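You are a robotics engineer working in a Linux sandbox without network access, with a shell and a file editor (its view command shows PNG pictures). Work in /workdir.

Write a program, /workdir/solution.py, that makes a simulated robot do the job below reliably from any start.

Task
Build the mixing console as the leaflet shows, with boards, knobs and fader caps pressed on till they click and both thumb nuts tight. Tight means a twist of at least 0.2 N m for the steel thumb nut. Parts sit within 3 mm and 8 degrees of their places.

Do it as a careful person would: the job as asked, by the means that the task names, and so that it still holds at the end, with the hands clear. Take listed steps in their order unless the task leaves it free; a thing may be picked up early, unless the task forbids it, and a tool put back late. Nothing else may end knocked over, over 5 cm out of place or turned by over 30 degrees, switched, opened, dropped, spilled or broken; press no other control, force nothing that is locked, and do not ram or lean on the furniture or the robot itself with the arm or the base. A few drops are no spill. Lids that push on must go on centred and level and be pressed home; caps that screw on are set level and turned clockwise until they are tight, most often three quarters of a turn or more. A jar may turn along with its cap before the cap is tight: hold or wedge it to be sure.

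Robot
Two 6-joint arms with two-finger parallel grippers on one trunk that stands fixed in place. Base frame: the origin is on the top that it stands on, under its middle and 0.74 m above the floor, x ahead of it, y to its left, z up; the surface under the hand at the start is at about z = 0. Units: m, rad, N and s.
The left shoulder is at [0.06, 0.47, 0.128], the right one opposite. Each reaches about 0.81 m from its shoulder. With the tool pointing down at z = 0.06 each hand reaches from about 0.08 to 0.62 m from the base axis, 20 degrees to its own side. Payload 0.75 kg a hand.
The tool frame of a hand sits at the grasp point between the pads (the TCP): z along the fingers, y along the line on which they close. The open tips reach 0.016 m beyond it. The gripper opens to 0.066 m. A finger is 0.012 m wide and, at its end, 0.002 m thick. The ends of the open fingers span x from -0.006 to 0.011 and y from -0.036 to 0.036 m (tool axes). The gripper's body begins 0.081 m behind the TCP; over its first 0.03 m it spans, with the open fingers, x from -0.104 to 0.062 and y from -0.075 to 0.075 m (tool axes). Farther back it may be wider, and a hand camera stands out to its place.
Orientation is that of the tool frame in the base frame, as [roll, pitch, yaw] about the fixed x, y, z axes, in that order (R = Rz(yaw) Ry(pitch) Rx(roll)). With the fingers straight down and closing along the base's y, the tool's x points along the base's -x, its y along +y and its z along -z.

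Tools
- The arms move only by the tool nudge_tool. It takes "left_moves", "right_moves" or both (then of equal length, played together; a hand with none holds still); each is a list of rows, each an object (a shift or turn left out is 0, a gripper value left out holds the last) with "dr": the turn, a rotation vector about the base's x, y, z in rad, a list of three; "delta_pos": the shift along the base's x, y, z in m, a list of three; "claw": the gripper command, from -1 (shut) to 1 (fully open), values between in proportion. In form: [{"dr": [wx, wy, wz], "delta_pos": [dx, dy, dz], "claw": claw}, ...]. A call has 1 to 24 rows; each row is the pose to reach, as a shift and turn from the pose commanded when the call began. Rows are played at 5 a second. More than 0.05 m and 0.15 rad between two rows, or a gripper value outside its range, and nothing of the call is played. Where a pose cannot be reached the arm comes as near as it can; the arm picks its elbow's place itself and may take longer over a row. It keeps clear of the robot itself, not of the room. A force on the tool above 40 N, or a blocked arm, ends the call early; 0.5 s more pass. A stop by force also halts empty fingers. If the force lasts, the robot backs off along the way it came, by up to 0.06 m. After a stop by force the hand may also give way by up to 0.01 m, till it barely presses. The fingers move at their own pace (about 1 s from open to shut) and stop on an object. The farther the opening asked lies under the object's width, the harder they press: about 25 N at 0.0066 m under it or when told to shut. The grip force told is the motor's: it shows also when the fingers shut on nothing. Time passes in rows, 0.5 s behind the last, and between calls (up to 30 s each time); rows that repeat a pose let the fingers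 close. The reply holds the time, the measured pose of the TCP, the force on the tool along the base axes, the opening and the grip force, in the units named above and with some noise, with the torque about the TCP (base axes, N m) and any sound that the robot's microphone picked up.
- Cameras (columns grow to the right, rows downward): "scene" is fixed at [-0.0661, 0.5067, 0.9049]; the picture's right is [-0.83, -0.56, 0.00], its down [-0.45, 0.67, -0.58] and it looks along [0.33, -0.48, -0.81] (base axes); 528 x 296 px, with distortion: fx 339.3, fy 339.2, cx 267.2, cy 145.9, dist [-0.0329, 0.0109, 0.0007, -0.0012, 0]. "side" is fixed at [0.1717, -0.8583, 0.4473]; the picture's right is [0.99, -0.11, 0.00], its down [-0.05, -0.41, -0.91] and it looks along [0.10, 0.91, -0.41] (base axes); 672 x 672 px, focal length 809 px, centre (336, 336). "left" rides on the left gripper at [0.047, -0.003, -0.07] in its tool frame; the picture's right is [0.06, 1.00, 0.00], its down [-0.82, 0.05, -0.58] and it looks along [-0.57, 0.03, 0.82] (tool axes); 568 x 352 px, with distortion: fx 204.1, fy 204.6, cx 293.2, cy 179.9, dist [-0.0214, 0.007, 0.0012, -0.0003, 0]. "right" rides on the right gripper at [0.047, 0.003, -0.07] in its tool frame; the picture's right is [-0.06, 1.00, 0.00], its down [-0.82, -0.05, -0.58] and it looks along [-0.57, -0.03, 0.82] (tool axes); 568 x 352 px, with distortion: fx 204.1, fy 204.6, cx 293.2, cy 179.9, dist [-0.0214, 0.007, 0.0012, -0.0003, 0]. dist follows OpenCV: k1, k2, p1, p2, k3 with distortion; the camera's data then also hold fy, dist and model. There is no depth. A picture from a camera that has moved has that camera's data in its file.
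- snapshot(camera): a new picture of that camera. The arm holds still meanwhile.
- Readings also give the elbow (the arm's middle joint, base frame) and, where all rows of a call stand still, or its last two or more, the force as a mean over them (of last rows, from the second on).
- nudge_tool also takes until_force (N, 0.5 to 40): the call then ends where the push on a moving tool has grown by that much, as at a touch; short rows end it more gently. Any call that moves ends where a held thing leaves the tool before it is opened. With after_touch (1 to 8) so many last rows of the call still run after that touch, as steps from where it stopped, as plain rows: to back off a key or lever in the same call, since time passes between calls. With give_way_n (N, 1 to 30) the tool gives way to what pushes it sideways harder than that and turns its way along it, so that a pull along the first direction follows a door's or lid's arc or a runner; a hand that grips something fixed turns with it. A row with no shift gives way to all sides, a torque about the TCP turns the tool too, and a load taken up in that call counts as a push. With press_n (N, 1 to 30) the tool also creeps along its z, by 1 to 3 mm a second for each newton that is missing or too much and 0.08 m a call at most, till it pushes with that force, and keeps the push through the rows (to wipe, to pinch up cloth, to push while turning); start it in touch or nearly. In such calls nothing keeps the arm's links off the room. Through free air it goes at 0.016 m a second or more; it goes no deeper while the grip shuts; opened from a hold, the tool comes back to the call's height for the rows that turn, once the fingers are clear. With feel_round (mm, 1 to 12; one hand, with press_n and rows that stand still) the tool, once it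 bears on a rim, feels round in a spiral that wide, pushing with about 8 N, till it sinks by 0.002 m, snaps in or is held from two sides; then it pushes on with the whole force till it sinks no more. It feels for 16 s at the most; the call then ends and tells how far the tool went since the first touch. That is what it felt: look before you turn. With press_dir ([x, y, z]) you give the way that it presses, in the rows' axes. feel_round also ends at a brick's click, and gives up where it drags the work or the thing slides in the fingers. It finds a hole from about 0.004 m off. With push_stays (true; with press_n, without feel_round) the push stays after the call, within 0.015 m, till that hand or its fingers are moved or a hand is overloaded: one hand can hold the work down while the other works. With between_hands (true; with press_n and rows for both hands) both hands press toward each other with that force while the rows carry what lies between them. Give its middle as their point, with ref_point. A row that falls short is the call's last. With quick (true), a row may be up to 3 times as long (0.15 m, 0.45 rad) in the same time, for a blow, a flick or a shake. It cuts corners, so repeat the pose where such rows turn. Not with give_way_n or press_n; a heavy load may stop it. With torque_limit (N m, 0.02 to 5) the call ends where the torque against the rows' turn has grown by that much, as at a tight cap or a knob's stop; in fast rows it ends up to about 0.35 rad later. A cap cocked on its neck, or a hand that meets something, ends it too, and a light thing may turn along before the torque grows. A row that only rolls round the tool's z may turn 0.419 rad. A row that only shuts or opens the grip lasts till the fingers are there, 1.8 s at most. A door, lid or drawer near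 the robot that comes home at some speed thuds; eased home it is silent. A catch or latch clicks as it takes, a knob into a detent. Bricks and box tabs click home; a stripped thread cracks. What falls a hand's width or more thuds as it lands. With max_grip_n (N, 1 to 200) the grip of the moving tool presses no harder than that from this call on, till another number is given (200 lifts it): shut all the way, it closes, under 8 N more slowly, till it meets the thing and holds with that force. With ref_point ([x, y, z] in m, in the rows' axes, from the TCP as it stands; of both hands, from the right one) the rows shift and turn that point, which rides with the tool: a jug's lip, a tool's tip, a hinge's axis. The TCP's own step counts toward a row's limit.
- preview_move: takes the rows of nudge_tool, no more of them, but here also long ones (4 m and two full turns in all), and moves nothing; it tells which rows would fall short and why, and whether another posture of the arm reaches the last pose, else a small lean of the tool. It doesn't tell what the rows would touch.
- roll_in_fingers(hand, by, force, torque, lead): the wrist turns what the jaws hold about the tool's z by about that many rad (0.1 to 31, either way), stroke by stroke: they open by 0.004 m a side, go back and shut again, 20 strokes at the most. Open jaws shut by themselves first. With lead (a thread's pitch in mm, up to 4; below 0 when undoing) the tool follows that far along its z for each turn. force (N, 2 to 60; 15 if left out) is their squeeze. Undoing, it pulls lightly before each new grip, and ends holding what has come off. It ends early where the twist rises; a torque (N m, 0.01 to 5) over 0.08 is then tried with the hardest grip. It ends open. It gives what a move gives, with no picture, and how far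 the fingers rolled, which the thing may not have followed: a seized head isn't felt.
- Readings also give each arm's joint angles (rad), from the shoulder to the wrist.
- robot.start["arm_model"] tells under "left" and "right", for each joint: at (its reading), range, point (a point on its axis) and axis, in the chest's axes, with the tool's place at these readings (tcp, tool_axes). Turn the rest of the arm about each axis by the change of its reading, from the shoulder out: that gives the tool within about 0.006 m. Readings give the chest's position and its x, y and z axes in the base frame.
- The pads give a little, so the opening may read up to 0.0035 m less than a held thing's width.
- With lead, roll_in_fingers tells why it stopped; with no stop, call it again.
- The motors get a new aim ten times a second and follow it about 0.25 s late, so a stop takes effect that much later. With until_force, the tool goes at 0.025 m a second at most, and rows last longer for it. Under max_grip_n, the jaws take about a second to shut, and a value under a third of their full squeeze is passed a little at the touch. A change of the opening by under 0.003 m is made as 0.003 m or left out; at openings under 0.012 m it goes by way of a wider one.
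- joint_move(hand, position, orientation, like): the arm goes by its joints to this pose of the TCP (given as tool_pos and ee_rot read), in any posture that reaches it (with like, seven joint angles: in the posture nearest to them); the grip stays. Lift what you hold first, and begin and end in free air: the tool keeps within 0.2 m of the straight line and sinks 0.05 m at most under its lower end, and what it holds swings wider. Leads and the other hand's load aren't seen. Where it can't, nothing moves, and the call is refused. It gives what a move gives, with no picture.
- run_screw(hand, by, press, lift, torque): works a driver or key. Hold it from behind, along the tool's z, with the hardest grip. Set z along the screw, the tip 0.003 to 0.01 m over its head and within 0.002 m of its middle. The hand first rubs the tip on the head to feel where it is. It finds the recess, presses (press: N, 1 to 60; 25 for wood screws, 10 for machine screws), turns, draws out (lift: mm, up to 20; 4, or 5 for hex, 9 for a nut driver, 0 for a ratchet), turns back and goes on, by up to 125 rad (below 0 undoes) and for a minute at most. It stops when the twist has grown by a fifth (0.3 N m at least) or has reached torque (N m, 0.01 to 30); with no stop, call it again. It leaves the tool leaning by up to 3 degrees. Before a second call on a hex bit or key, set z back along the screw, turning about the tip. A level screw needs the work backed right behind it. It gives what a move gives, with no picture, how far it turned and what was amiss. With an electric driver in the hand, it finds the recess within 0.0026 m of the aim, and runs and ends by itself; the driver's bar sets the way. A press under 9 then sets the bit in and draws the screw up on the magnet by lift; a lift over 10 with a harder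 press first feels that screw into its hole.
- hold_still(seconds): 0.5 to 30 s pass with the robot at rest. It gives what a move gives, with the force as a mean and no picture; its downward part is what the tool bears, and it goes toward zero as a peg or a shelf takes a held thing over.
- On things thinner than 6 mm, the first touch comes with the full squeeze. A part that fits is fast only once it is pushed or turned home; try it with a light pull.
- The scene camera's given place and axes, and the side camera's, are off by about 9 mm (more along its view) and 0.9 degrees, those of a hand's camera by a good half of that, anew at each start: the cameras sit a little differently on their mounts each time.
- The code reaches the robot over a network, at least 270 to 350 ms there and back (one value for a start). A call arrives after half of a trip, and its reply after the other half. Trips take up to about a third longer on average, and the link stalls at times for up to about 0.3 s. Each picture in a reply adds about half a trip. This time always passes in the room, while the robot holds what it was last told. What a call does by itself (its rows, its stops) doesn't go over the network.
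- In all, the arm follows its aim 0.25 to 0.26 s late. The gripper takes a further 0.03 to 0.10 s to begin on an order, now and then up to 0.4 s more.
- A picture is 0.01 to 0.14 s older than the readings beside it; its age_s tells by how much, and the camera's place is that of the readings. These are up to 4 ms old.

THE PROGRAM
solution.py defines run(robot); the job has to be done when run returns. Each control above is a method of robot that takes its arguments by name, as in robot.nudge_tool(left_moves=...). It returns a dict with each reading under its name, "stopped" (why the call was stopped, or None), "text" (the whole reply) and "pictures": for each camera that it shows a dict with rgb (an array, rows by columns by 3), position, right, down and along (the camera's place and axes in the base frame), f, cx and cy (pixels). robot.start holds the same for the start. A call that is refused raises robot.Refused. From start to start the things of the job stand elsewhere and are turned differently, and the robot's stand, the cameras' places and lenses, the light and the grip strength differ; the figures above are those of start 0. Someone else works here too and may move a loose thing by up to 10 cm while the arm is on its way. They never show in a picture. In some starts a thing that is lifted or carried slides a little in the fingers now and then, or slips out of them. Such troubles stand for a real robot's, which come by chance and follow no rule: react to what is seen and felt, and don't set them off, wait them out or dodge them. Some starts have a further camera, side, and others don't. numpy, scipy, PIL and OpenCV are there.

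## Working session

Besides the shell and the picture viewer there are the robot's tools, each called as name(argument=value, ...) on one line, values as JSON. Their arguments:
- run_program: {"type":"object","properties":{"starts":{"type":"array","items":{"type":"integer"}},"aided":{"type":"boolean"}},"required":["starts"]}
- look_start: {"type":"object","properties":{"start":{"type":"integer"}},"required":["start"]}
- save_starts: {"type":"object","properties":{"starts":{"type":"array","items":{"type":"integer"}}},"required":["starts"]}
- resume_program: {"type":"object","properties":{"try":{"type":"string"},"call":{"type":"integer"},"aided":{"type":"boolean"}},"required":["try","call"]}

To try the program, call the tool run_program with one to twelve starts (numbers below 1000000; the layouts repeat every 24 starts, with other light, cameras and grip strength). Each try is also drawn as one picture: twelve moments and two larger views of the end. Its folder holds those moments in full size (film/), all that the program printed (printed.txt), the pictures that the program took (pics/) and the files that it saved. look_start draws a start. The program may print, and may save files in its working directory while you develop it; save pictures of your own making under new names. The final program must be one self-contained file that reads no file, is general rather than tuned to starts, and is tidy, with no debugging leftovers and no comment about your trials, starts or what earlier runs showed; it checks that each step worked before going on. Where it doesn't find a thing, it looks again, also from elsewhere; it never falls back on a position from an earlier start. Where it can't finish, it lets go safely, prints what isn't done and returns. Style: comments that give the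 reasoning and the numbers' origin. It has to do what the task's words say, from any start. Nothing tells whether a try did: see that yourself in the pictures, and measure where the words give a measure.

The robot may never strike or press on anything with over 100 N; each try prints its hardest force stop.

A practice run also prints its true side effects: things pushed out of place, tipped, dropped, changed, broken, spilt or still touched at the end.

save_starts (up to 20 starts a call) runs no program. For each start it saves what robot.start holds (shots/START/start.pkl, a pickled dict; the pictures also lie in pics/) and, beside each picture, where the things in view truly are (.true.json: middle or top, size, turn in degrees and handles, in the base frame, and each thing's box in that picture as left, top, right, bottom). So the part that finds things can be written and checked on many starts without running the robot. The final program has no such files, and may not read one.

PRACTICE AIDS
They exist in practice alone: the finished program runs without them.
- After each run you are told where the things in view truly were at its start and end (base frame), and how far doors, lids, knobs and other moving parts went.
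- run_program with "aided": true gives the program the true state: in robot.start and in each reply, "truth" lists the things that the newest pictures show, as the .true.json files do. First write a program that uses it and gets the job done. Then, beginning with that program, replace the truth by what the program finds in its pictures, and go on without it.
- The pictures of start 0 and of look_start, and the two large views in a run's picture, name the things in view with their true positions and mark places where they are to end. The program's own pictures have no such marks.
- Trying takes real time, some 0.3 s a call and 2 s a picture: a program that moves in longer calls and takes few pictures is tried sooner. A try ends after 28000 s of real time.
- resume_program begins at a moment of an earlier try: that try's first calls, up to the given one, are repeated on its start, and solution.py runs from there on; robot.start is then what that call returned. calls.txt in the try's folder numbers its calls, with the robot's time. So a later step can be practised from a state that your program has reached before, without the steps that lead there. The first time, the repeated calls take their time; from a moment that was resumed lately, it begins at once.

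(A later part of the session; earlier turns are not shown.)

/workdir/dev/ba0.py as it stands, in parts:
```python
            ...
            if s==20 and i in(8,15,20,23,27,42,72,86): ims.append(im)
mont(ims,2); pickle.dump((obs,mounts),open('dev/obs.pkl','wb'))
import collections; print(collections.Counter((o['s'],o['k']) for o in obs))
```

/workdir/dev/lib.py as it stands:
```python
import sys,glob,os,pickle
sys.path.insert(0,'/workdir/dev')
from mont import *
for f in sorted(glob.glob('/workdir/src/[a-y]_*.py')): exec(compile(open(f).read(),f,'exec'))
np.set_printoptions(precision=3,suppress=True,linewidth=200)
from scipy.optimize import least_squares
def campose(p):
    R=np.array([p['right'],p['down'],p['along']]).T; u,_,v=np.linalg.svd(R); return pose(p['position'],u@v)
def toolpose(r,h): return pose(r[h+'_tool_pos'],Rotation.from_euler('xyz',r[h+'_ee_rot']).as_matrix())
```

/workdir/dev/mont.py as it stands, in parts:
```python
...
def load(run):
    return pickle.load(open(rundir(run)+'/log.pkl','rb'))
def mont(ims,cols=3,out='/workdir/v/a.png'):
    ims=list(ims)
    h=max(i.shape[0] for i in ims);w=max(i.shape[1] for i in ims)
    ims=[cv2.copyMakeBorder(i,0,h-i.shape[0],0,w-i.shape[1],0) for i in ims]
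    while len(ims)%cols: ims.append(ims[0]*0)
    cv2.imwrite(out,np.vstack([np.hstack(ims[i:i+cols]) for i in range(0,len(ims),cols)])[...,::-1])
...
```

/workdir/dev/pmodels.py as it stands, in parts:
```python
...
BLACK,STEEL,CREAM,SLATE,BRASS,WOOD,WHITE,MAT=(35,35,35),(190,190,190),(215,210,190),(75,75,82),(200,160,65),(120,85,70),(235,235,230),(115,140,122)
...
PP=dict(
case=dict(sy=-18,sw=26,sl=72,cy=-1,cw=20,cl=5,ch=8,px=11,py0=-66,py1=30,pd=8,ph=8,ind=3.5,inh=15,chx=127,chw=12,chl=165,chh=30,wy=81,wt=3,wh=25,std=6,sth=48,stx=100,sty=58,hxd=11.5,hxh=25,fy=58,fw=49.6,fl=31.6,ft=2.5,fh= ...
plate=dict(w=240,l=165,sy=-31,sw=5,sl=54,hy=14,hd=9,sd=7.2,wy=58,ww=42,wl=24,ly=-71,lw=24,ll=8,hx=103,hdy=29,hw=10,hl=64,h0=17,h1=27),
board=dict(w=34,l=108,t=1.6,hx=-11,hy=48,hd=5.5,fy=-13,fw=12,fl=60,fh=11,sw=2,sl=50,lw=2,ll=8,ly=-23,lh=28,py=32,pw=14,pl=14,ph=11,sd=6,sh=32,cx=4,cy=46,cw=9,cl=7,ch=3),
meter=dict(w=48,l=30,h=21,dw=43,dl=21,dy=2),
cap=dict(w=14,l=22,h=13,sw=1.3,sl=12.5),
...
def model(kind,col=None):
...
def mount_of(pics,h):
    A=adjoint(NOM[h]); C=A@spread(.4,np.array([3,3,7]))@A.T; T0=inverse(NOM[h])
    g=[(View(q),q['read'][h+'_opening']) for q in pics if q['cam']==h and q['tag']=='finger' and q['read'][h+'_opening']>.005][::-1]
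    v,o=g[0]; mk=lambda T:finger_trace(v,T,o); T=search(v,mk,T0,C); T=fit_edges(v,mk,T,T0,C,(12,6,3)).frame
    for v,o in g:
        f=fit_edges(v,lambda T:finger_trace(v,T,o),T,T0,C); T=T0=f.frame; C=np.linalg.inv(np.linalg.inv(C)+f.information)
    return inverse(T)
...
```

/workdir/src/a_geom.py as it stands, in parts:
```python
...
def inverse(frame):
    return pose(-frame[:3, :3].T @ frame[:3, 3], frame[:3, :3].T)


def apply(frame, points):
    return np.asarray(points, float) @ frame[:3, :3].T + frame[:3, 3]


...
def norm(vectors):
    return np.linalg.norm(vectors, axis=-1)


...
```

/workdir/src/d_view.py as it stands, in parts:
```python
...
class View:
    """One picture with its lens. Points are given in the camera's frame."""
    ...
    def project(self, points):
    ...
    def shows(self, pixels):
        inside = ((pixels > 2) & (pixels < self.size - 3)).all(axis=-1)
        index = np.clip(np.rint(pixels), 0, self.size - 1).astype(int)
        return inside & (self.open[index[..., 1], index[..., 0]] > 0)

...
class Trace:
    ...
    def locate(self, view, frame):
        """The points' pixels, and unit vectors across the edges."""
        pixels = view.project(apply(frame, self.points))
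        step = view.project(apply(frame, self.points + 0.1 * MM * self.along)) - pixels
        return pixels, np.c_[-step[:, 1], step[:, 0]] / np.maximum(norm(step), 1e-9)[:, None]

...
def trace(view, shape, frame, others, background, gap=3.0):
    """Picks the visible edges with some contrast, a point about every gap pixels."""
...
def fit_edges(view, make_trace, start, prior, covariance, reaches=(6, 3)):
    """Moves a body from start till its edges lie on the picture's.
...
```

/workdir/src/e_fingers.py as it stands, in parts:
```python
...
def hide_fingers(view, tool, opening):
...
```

View /workdir/v/a.png

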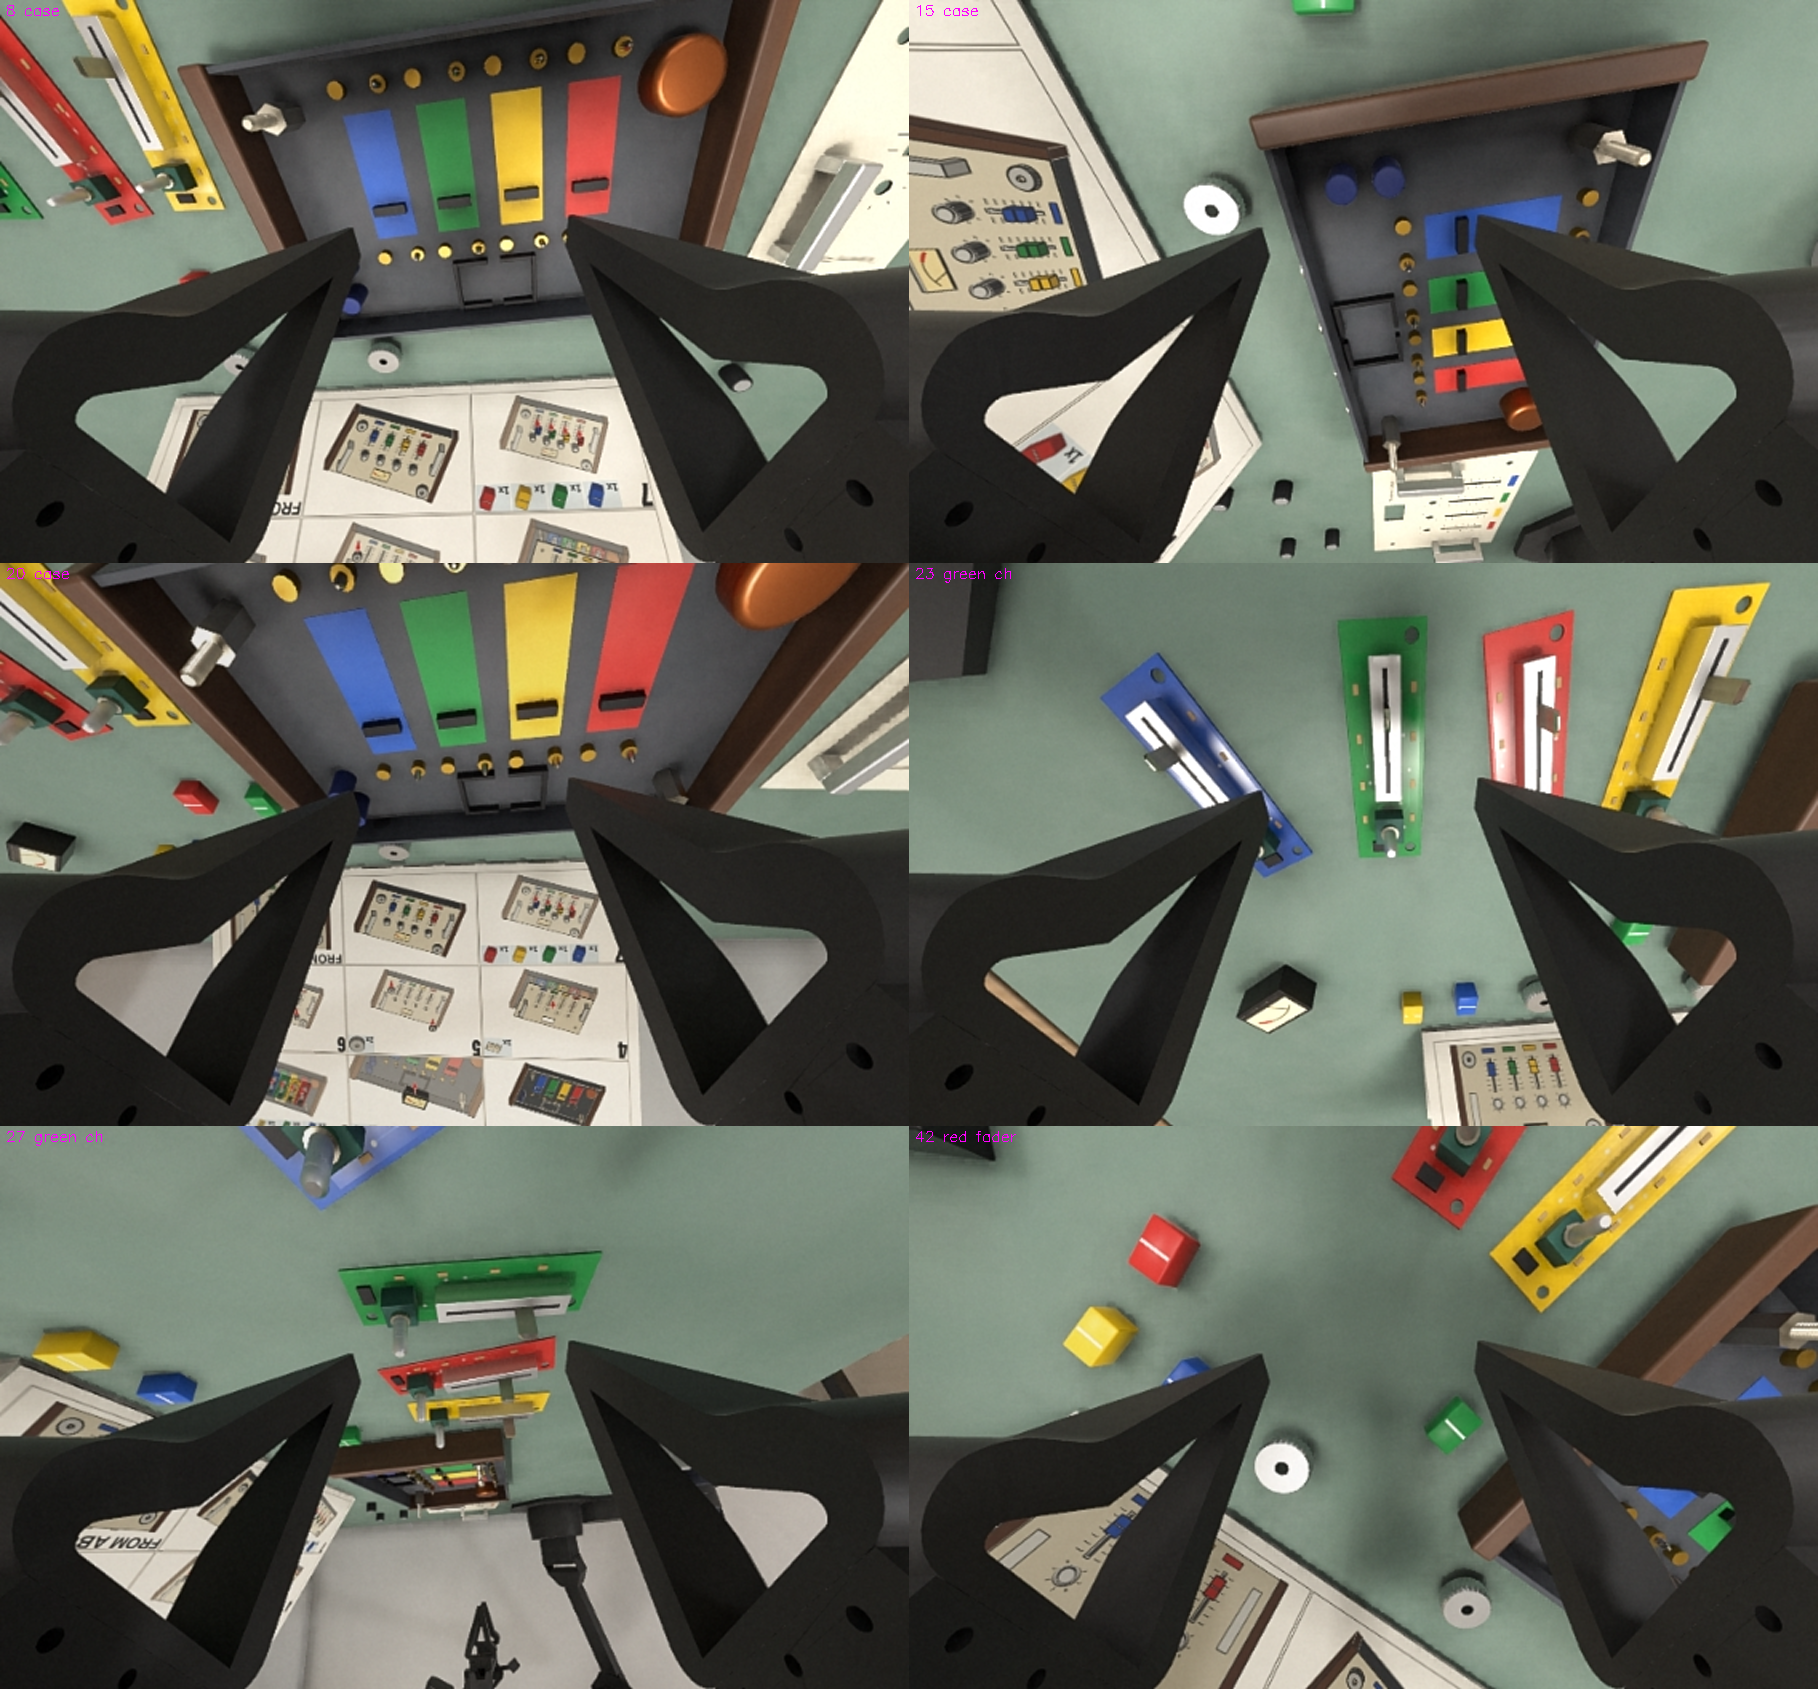

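View /workdir/start0/pics/000_side.png

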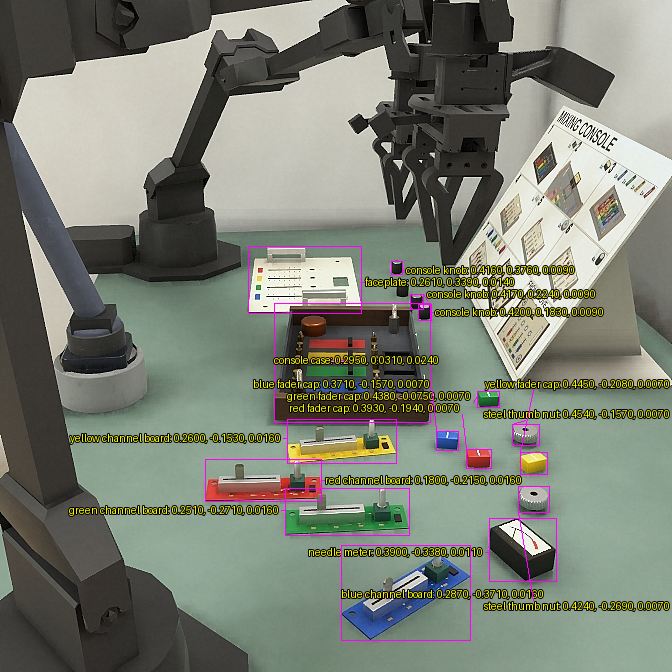

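```bash
cd /workdir && cat > dev/ba1.py <<'EOF'
from pmodels import *
import time,json
obs,mounts=pickle.load(open('dev/obs.pkl','rb'))
Ls={s:load(f'6.{s}')['pics'] for s in (2,3,7,20)}
if os.path.exists('dev/pp.json'):
    for k,v in json.load(open('dev/pp.json')).items(): PP[k].update({a:b for a,b in v.items() if a in PP[k]})
FIX=dict(case=[],plate=[],board=['l','t'],meter=['w'],cap=['l'],knob=[],nut=[])
def run(kind,iters=3,intr=False):
    O=[o for o in obs if o['k']==kind]
    names=[n for n in PP[kind] if n not in FIX[kind]]; n=len(names)
    for it in range(iters):
        base=model(kind,'red'); dm=[];dh=[]
        for a in names:
            PP[kind][a]+=.01; m=model(kind,'red'); PP[kind][a]-=.01
            dm.append((m.middle-base.middle)/.01); dh.append((m.half-base.half)/.01)
        dm=np.array(dm);dh=np.array(dh)
        cams=sorted(mounts); N=n+4*len(cams)
        H=np.zeros((N,N)); g=np.zeros(N); sh_=[]; rs=[]; st=np.zeros((len(base.middle),2))
        shapes={}
        for o in O:
            q=Ls[o['s']][o['i']]; v=View(q); hide_fingers(v,inverse(mounts[o['s'],o['h']]),q['read'][o['h']+'_opening'])
            if o['c'] not in shapes: shapes[o['c']]=model(kind,o['c'])
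            sh=shapes[o['c']]
            f=fit_edges(v,lambda T:trace(v,sh,T,[],MAT,2.),o['T'],o['T0'],o['C'],(6 if it<iters-1 else 3,))
            if f.share<.5: continue
            o['T']=f.frame; d=f.dev; e=d['edges']; u=(e.points-sh.middle[e.solid])/sh.half[e.solid]
            dp=dm[:,e.solid]+dh[:,e.solid]*u
            J=np.zeros((len(e),N)); J[:,:n]=(dp*d['slopes'][:,3:]).sum(2).T
            px,ac=e.locate(v,f.frame); xy=(px-v.centre)/v.focal; j=n+4*cams.index((o['s'],o['h']))
            J[:,j]=(xy*ac).sum(1); J[:,j+1:j+3]=ac; J[:,j+3]=(xy*ac).sum(1)*(xy**2).sum(1)
            w=d['w']; S=d['slopes']; A=np.linalg.inv((S.T*w)@S+np.linalg.inv(o['C'])); B=(J.T*w)@S
            H+=(J.T*w)@J-B@A@B.T; g+=(J.T*w)@d['miss']
            sh_.append(f.share); rs.append(np.sqrt((w*d['miss']**2).sum()/w.sum()))
            np.add.at(st[:,0],e.solid,1); np.add.at(st[:,1],e.solid,d['matched'])
        P=np.diag(np.r_[np.ones(n)*2,np.ones(N-n)*(.01 if intr else 1e9)])
        x=np.linalg.solve(H+P,g); sd=np.sqrt(np.diag(np.linalg.inv(H+P)))
        for a,b in zip(names,x): PP[kind][a]=round(PP[kind][a]+1.3*b,2)
        print(kind,len(sh_),'share',np.mean(sh_).round(3),'rms',np.mean(rs).round(3))
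    print(' '.join(f'{a}={PP[kind][a]}({s:.2f})' for a,s in zip(names,sd)))
    print('  solids',' '.join(f'{i}:{b/max(a,1):.2f}' for i,(a,b) in enumerate(st) if a>0))
    if intr: print(x[n:].reshape(-1,4)); print(sd[n:].reshape(-1,4)[:2])
for k in sys.argv[2:]: run(k,int(sys.argv[1]),k=='case' and 'I' in os.environ)
if 'I' not in os.environ:
    json.dump(PP,open('dev/pp.json','w')); pickle.dump((obs,mounts),open('dev/obs.pkl','wb'))
EOF
time python3 dev/ba1.py 6 case plate board meter cap knob nut
```

```text
case 167 share 0.733 rms 0.582
case 166 share 0.853 rms 0.388
case 166 share 0.873 rms 0.352
case 166 share 0.878 rms 0.35
case 166 share 0.879 rms 0.35
case 168 share 0.877 rms 0.283
sy=-18.01(0.01) sw=26.31(0.01) sl=72.31(0.02) cy=-1.03(0.01) cw=19.63(0.03) cl=5.9(0.01) ch=8.2(0.03) px=11.0(0.01) py0=-66.05(0.01) py1=30.0(0.01) pd=8.02(0.01) ph=8.62(0.01) ind=3.39(0.02) inh=16.38(0.05) chx=126.92(0.02) chw=11.34(0.01) chl=167.18(0.04) chh=26.92(0.02) wy=80.99(0.01) wt=2.87(0.01) wh=24.53(0.02) std=5.86(0.03) sth=44.14(0.08) stx=100.0(0.02) sty=58.02(0.02) hxd=13.01(0.03) hxh=24.77(0.03) fy=57.98(0.02) fw=49.4(0.04) fl=31.25(0.04) ft=2.85(0.03) fh=8.35(0.03) tx=-98.72(0.02) ty=-50.02(0.02) td=32.69(0.03) th=18.72(0.03) kx=98.96(0.02) ky0=34.98(0.02) ky1=55.97(0.02) kd=13.56(0.02) kh=21.35(0.03)
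  solids 1:1.00 2:0.97 3:0.97 4:0.97 5:0.62 6:0.99 7:0.97 8:0.71 9:1.00 10:0.96 11:0.99 12:0.98 13:0.68 14:0.99 15:0.99 16:0.74 17:1.00 18:0.99 19:0.98 20:0.98 21:0.73 22:0.98 23:0.98 24:0.83 25:1.00 26:0.98 27:0.98 28:0.97 29:0.75 30:0.96 31:0.97 32:0.77 33:0.86 34:0.83 35:0.66 36:0.92 37:0.98 38:0.97 39:0.94 40:0.90 41:0.55 42:0.68 43:0.86 44:0.96 45:0.95 46:0.92 47:0.76 48:0.95 49:0.96
plate 74 share 0.924 rms 0.297
plate 74 share 0.932 rms 0.265
plate 74 share 0.934 rms 0.258
plate 74 share 0.936 rms 0.255
plate 74 share 0.937 rms 0.252
plate 74 share 0.936 rms 0.212
w=240.18(0.04) l=165.14(0.03) sy=-31.01(0.02) sw=5.0(0.01) sl=53.78(0.04) hy=13.98(0.02) hd=8.82(0.02) sd=6.98(0.05) wy=57.98(0.02) ww=41.86(0.04) wl=23.88(0.04) ly=-71.01(0.02) lw=23.87(0.04) ll=7.89(0.02) hx=103.17(0.02) hdy=27.95(0.03) hw=10.69(0.02) hl=62.98(0.06) h0=16.38(0.05) h1=26.23(0.02)
  solids 0:0.99 1:1.00 2:1.00 3:1.00 4:1.00 5:1.00 6:1.00 7:1.00 8:1.00 9:1.00 10:1.00 11:1.00 12:1.00 13:1.00 14:1.00 15:0.75 18:1.00 19:0.50
board 110 share 0.786 rms 0.466
board 111 share 0.846 rms 0.329
board 111 share 0.857 rms 0.329
board 111 share 0.859 rms 0.33
board 111 share 0.86 rms 0.333
board 111 share 0.863 rms 0.265
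w=34.03(0.03) hx=-10.96(0.03) hy=48.03(0.03) hd=4.82(0.04) fy=-13.06(0.03) fw=11.98(0.02) fl=57.9(0.05) fh=12.62(0.03) sw=1.96(0.02) sl=49.82(0.14) lw=1.69(0.05) ll=7.91(0.06) ly=-22.08(0.05) lh=29.32(0.10) py=31.89(0.03) pw=13.66(0.03) pl=13.68(0.04) ph=12.36(0.04) sd=5.4(0.04) sh=32.15(0.07) cx=3.98(0.03) cy=45.96(0.03) cw=9.82(0.06) cl=5.83(0.04) ch=3.57(0.05)
  solids 0:0.95 1:0.91 2:0.98 3:0.71 4:0.99 5:0.84 6:0.90 7:0.35 8:0.96
meter 28 share 0.951 rms 0.318
meter 28 share 0.958 rms 0.232
meter 28 share 0.952 rms 0.242
meter 28 share 0.958 rms 0.24
meter 28 share 0.958 rms 0.24
meter 28 share 0.956 rms 0.221
l=29.78(0.04) h=21.16(0.09) dw=42.92(0.06) dl=20.21(0.04) dy=2.3(0.03)
  solids 0:0.94 1:0.97
cap 114 share 0.897 rms 0.385
cap 114 share 0.907 rms 0.353
cap 114 share 0.908 rms 0.35
cap 114 share 0.91 rms 0.35
cap 114 share 0.91 rms 0.35
cap 114 share 0.901 rms 0.301
w=13.78(0.03) h=12.34(0.05) sw=1.82(0.03) sl=12.31(0.13)
  solids 0:0.89 1:0.97
knob 50 share 0.959 rms 0.334
knob 50 share 0.97 rms 0.249
knob 50 share 0.969 rms 0.25
knob 50 share 0.968 rms 0.252
knob 50 share 0.966 rms 0.253
knob 50 share 0.966 rms 0.235
d=18.21(0.07) h=14.6(0.12) d2=16.51(0.09) td=12.91(0.06)
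  solids 0:0.94 1:0.97 2:1.00
nut 62 share 0.724 rms 0.447
nut 61 share 0.745 rms 0.563
nut 61 share 0.806 rms 0.532
nut 61 share 0.818 rms 0.519
nut 61 share 0.814 rms 0.515
nut 61 share 0.817 rms 0.38
d=24.81(0.10) z0=-2.89(0.11) hd=6.18(0.05) bd=16.0(0.71)
  solids 0:0.79 2:0.96
real	0m36.584s
user	1m6.805s
sys	0m0.734s
```

```bash
cd /workdir && export OMP_NUM_THREADS=1 OPENBLAS_NUM_THREADS=1; I=1 python3 dev/ba1.py 1 case; cat > dev/crop.py <<'EOF'
from pmodels import *
obs,mounts=pickle.load(open('dev/obs.pkl','rb'))
Ls={s:load(f'6.{s}')['pics'] for s in (2,3,7,20)}
ims=[]
for k,pt,r in (('nut',(0,0,7),22),('case',(100,-58,33),22),('case',(9,-66,10),12),('board',(0,32,18),22),('board',(0,-22,20),18),('knob',(0,0,8),16),('cap',(0,0,6),16),('plate',(103,28,14),42),('meter',(0,0,10),34)):
    c=[]
    for o in obs:
        if o['k']!=k: continue
        q=Ls[o['s']][o['i']]; v=View(q); hide_fingers(v,inverse(mounts[o['s'],o['h']]),.066); P=apply(o['T'],np.array(pt)*MM); px=v.project(P); R=r*MM/P[2]*204
        if v.shows(px+np.array([[0,0],[R,R],[-R,R],[R,-R],[-R,-R]])*.6).all():
            eye=inverse(o['T'])[:3,3]-np.array(pt)*MM
            c.append((R*(1.3-eye[2]/norm(eye))**.5,R,px,q))
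    c.sort(key=lambda a:-a[0])
    for _,R,px,q in c[:14:2]:
        s=100/R; ims.append(cv2.warpAffine(q['rgb'],np.array([[-s,0,100+s*px[0]],[0,-s,100+s*px[1]]]),(200,200),flags=cv2.INTER_CUBIC))
mont(ims,7)
EOF
python3 dev/crop.py
```

```text
case 168 share 0.876 rms 0.28
sy=-18.01(0.01) sw=26.32(0.01) sl=72.3(0.02) cy=-1.03(0.01) cw=19.62(0.03) cl=5.9(0.01) ch=8.2(0.03) px=11.0(0.01) py0=-66.04(0.01) py1=30.0(0.01) pd=8.02(0.01) ph=8.61(0.01) ind=3.4(0.02) inh=16.44(0.05) chx=126.91(0.02) chw=11.35(0.01) chl=167.19(0.04) chh=26.85(0.02) wy=80.97(0.01) wt=2.87(0.01) wh=24.48(0.02) std=5.98(0.03) sth=43.41(0.06) stx=99.94(0.02) sty=58.0(0.02) hxd=13.0(0.03) hxh=24.73(0.03) fy=57.99(0.02) fw=49.39(0.04) fl=31.25(0.04) ft=2.85(0.03) fh=8.35(0.03) tx=-98.71(0.02) ty=-49.99(0.02) td=32.7(0.03) th=18.69(0.03) kx=98.95(0.02) ky0=34.99(0.02) ky1=55.98(0.02) kd=13.55(0.02) kh=21.3(0.03)
  solids 1:1.00 2:0.96 3:0.97 4:0.97 5:0.62 6:0.99 7:0.97 8:0.71 9:1.00 10:0.96 11:0.99 12:0.98 13:0.68 14:0.99 15:0.98 16:0.75 17:1.00 18:0.99 19:0.98 20:0.99 21:0.73 22:0.98 23:0.98 24:0.81 25:1.00 26:0.98 27:0.98 28:0.97 29:0.74 30:0.97 31:0.97 32:0.76 33:0.86 34:0.82 35:0.69 36:0.92 37:0.98 38:0.97 39:0.93 40:0.90 41:0.55 42:0.70 43:0.87 44:0.97 45:0.95 46:0.92 47:0.76 48:0.95 49:0.96
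[[-0.838 -0.181 -1.135 -0.129]
 [-0.853 -0.22  -0.391 -0.197]
 [-0.548 -0.18  -0.932 -0.053]
 [-0.606 -0.357 -0.871 -0.003]
 [-0.023 -0.266 -0.581  0.107]
 [-0.345 -0.234 -0.14  -0.216]
 [-0.489 -0.452 -0.467 -0.107]
 [-0.801 -0.318 -1.159 -0.118]]
[[0.277 0.087 0.21  0.08 ]
 [0.249 0.087 0.206 0.082]]
```

View /workdir/v/a.png

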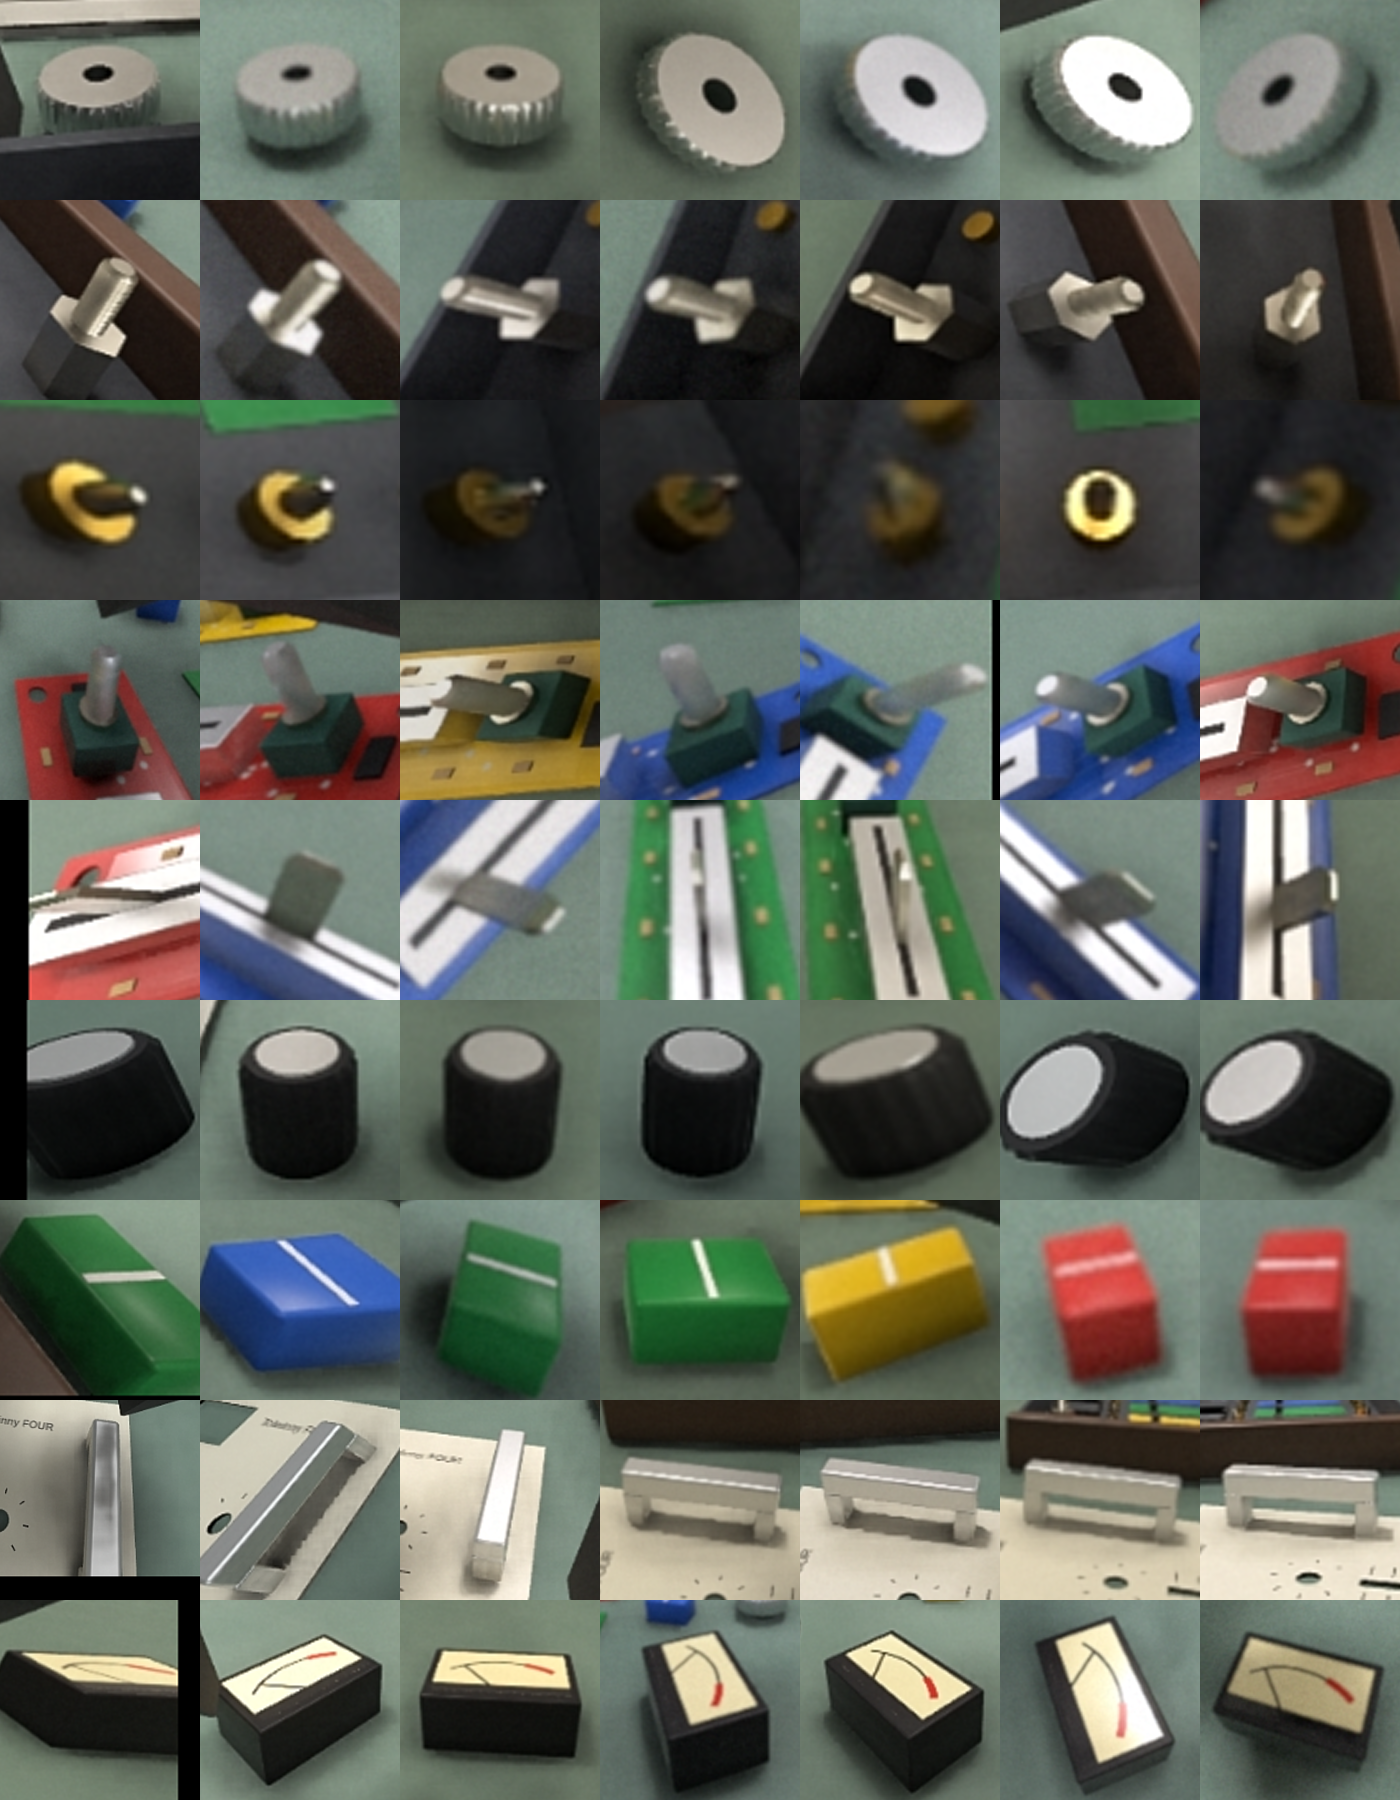

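```bash
cd /workdir && cat dev/kin0.py; python3 -c "
import pickle,pprint
for s in (0,20):
    d=pickle.load(open(f'shots/{s}/start.pkl','rb'))
    for h in ('left','right'): print(d['arm_model'][h])
    print({k:v for k,v in d.items() if k not in ('pictures','text','arm_model','truth')})
print(d['arm_model'].keys())
"
```

```text
from lib import *
def fk(m,q):
    T=np.eye(4)
    for a,b,p,ax in zip(q,m['at'],m['point'],m['axis']):
        R=turn(np.array(ax)*(a-b)); T=T@pose(np.array(p)-R@p,R)
    return pose([0,0,.128])@T@pose(m['tcp'],np.array(m['tool_axes']).T)
for s in (2,3,20):
  LL=load(f'6.{s}'); st=pickle.load(open(f'shots/{s}/start.pkl','rb'))
  for h in HANDS:
    m=st['arm_model'][h]; P=[q for q in LL['pics'] if q['cam']==h]
    F=[fk(m,q['read'][h+'_joint angles']) for q in P]; T=[toolpose(q['read'],h) for q in P]; C=[campose(q) for q in P]
    def st2(A,B,n):
        d=np.array([(b[:3,3]-a[:3,3]) for a,b in zip(A,B)]); X=np.concatenate([np.c_[np.eye(3),a[:3,:3]] for a in A]); c=np.linalg.lstsq(X,d.ravel(),rcond=None)[0]
        w=np.array([turn_of(a[:3,:3].T@b[:3,:3]) for a,b in zip(A,B)])
        print(s,h,n,c*1e3,(d.ravel()-X@c).reshape(-1,3).std(0)*1e3,w.std(0)*1e3)
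    st2(F,T,'fk-tool');st2(F,C,'fk-cam');st2(T,C,'tool-cam')
    Z=fk(m,np.zeros(7)); print(Z[:3].ravel())
    p=np.array(m['point']); print(norm(p[3]-p[1]),norm(p[5]-p[3]),norm(m['tcp']-p[5]), np.array(m['tool_axes'])@(m['tcp']-p[5]), np.arccos((p[3]-p[1])[2]/norm(p[3]-p[1]))-m['at'][1], np.arccos((p[5]-p[3])[2]/norm(p[5]-p[3]))-m['at'][1]-m['at'][3])
P=[q for q in LL['pics'] if q['tag']=='finger']
for q in P: h=q['cam'];print(q['read'][h+'_joint angles'],q['read'][h+'_tool_pos'],q['read'][h+'_ee_rot'],q['position'].tolist(),q['along'].tolist(),q['age_s'],q['read']['time_s'])
{'at': [0.97756, 0.7292, 0.0, 0.4969, -0.00017, 1.92946, 0.97494], 'range': [[-3.05433, 3.05433], [-1.81514, 1.22173], [0.0, 0.0], [0.03491, 3.10669], [-3.05433, 3.05433], [-1.8326, 2.19911], [-3.05433, 3.05433]], 'point': [[0.06, 0.47, -0.048], [0.06, 0.47, 0.0], [0.06, 0.47, 0.0], [0.1966, 0.2674, 0.1841], [0.3018, 0.1114, 0.2516], [0.3544, 0.0333, 0.2854], [0.3536, 0.0345, 0.1807]], 'axis': [[0.0, 0.0, -1.0], [0.8292, 0.559, 0.0], [0.0, 0.0, 0.0], [0.8292, 0.559, 0.0], [-0.5262, 0.7804, -0.3378], [0.8291, 0.5591, 0.0002], [0.0077, -0.0117, 0.9999]], 'slides': [False, False, False, False, False, False, False], 'tcp': [0.353, 0.0357, 0.0857], 'tool_axes': [[-1.0, 0.0017, 0.0069], [0.0018, 0.9999, 0.0117], [-0.0069, 0.0117, -0.9999]]}
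{'at': [0.662, -0.06161, 0.0, 1.52577, -0.00017, 1.68983, 0.66078], 'range': [[-3.05433, 3.05433], [-1.81514, 1.22173], [0.0, 0.0], [0.03491, 3.10669], [-3.05433, 3.05433], [-1.8326, 2.19911], [-3.05433, 3.05433]], 'point': [[0.06, -0.47, -0.048], [0.06, -0.47, 0.0], [0.06, -0.47, 0.0], [0.0923, -0.4448, 0.3031], [0.2491, -0.3226, 0.3245], [0.3276, -0.2614, 0.3351], [0.3266, -0.2622, 0.2304]], 'axis': [[0.0, 0.0, 1.0], [-0.6148, 0.7887, 0.0], [0.0, 0.0, 0.0], [-0.6148, 0.7887, 0.0], [0.7842, 0.6113, 0.1066], [-0.6148, 0.7887, -0.0001], [-0.0095, -0.0076, -0.9999]], 'slides': [False, False, False, False, False, False, False], 'tcp': [0.3257, -0.263, 0.1354], 'tool_axes': [[-1.0, -0.0005, 0.0087], [-0.0006, 1.0, -0.0076], [-0.0087, -0.0076, -0.9999]]}
{'stopped': None, 'time_s': 0.0, 'left_tool_pos': [0.353, 0.0354, 0.2138], 'left_ee_rot': [3.129, -0.007, 3.14], 'left_force': [-1.0, 1.1, -0.7], 'left_ft_torque': [0.0, -0.02, 0.0], 'left_opening': 0.066, 'left_finger_force': 0.1, 'left_joint angles': [0.977, 0.73, 0.0, 0.497, 0.0, 1.929, 0.976], 'left_elbow': [0.1969, 0.2669, 0.3119], 'right_tool_pos': [0.3256, -0.263, 0.2634], 'right_ee_rot': [-3.135, -0.009, -3.141], 'right_force': [-0.3, -0.3, 0.2], 'right_ft_torque': [0.02, 0.02, 0.01], 'right_opening': 0.066, 'right_finger_force': 0.1, 'right_joint angles': [0.661, -0.061, 0.0, 1.525, 0.0, 1.689, 0.661], 'right_elbow': [0.0919, -0.4449, 0.4309], 'chest position': [-0.0, 0.0, 0.1281], 'chest axes': [[1.0, -0.0004, 0.0], [0.0004, 1.0, 0.0], [0.0, 0.0, 1.0]]}
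{'at': [0.96569, 0.6346, 0.0, 0.67143, 0.00087, 1.85127, 0.96412], 'range': [[-3.05433, 3.05433], [-1.81514, 1.22173], [0.0, 0.0], [0.03491, 3.10669], [-3.05433, 3.05433], [-1.8326, 2.19911], [-3.05433, 3.05433]], 'point': [[0.06, 0.47, -0.048], [0.06, 0.47, 0.0], [0.06, 0.47, 0.0], [0.1885, 0.2843, 0.2063], [0.2983, 0.1255, 0.2586], [0.3532, 0.0461, 0.2848], [0.3521, 0.0474, 0.18]], 'axis': [[0.0, 0.0, -1.0], [0.8225, 0.5688, 0.0], [0.0, 0.0, 0.0], [0.8225, 0.5688, 0.0], [-0.549, 0.7938, -0.2616], [0.8226, 0.5686, -0.0009], [0.0097, -0.0126, 0.9999]], 'slides': [False, False, False, False, False, False, False], 'tcp': [0.3513, 0.0486, 0.0851], 'tool_axes': [[-1.0, 0.0011, 0.009], [0.0012, 0.9999, 0.0126], [-0.0089, 0.0126, -0.9999]]}
{'at': [0.8608, 0.05603, 0.0, 1.2336, 0.00175, 1.85947, 0.85905], 'range': [[-3.05433, 3.05433], [-1.81514, 1.22173], [0.0, 0.0], [0.03491, 3.10669], [-3.05433, 3.05433], [-1.8326, 2.19911], [-3.05433, 3.05433]], 'point': [[0.06, -0.47, -0.048], [0.06, -0.47, 0.0], [0.06, -0.47, 0.0], [0.1097, -0.4122, 0.2962], [0.235, -0.2664, 0.3517], [0.2976, -0.1936, 0.3795], [0.2969, -0.1941, 0.2747]], 'axis': [[0.0, 0.0, 1.0], [-0.7584, 0.6518, 0.0], [0.0, 0.0, 0.0], [-0.7584, 0.6518, 0.0], [0.6262, 0.7286, 0.2774], [-0.7587, 0.6514, 0.0017], [-0.0062, -0.0046, -1.0]], 'slides': [False, False, False, False, False, False, False], 'tcp': [0.2964, -0.1945, 0.1797], 'tool_axes': [[-1.0, -0.0015, 0.0054], [-0.0015, 1.0, -0.0046], [-0.0054, -0.0046, -1.0]]}
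{'stopped': None, 'time_s': 0.0, 'left_tool_pos': [0.3512, 0.0485, 0.2131], 'left_ee_rot': [3.129, -0.009, 3.14], 'left_force': [0.7, -0.9, -0.2], 'left_ft_torque': [-0.01, -0.03, -0.01], 'left_opening': 0.066, 'left_finger_force': 0.0, 'left_joint angles': [0.965, 0.635, 0.0, 0.672, 0.002, 1.852, 0.963], 'left_elbow': [0.189, 0.2839, 0.334], 'right_tool_pos': [0.2963, -0.1946, 0.3075], 'right_ee_rot': [-3.136, -0.005, -3.14], 'right_force': [-0.2, 0.6, 0.2], 'right_ft_torque': [0.0, -0.02, 0.01], 'right_opening': 0.066, 'right_finger_force': 0.1, 'right_joint angles': [0.86, 0.056, 0.0, 1.234, 0.002, 1.859, 0.859], 'right_elbow': [0.11, -0.412, 0.4241], 'chest position': [-0.0001, 0.0001, 0.1278], 'chest axes': [[1.0, -0.0004, 0.0], [0.0004, 1.0, 0.0], [0.0, 0.0, 1.0]]}
dict_keys(['left', 'right'])
```

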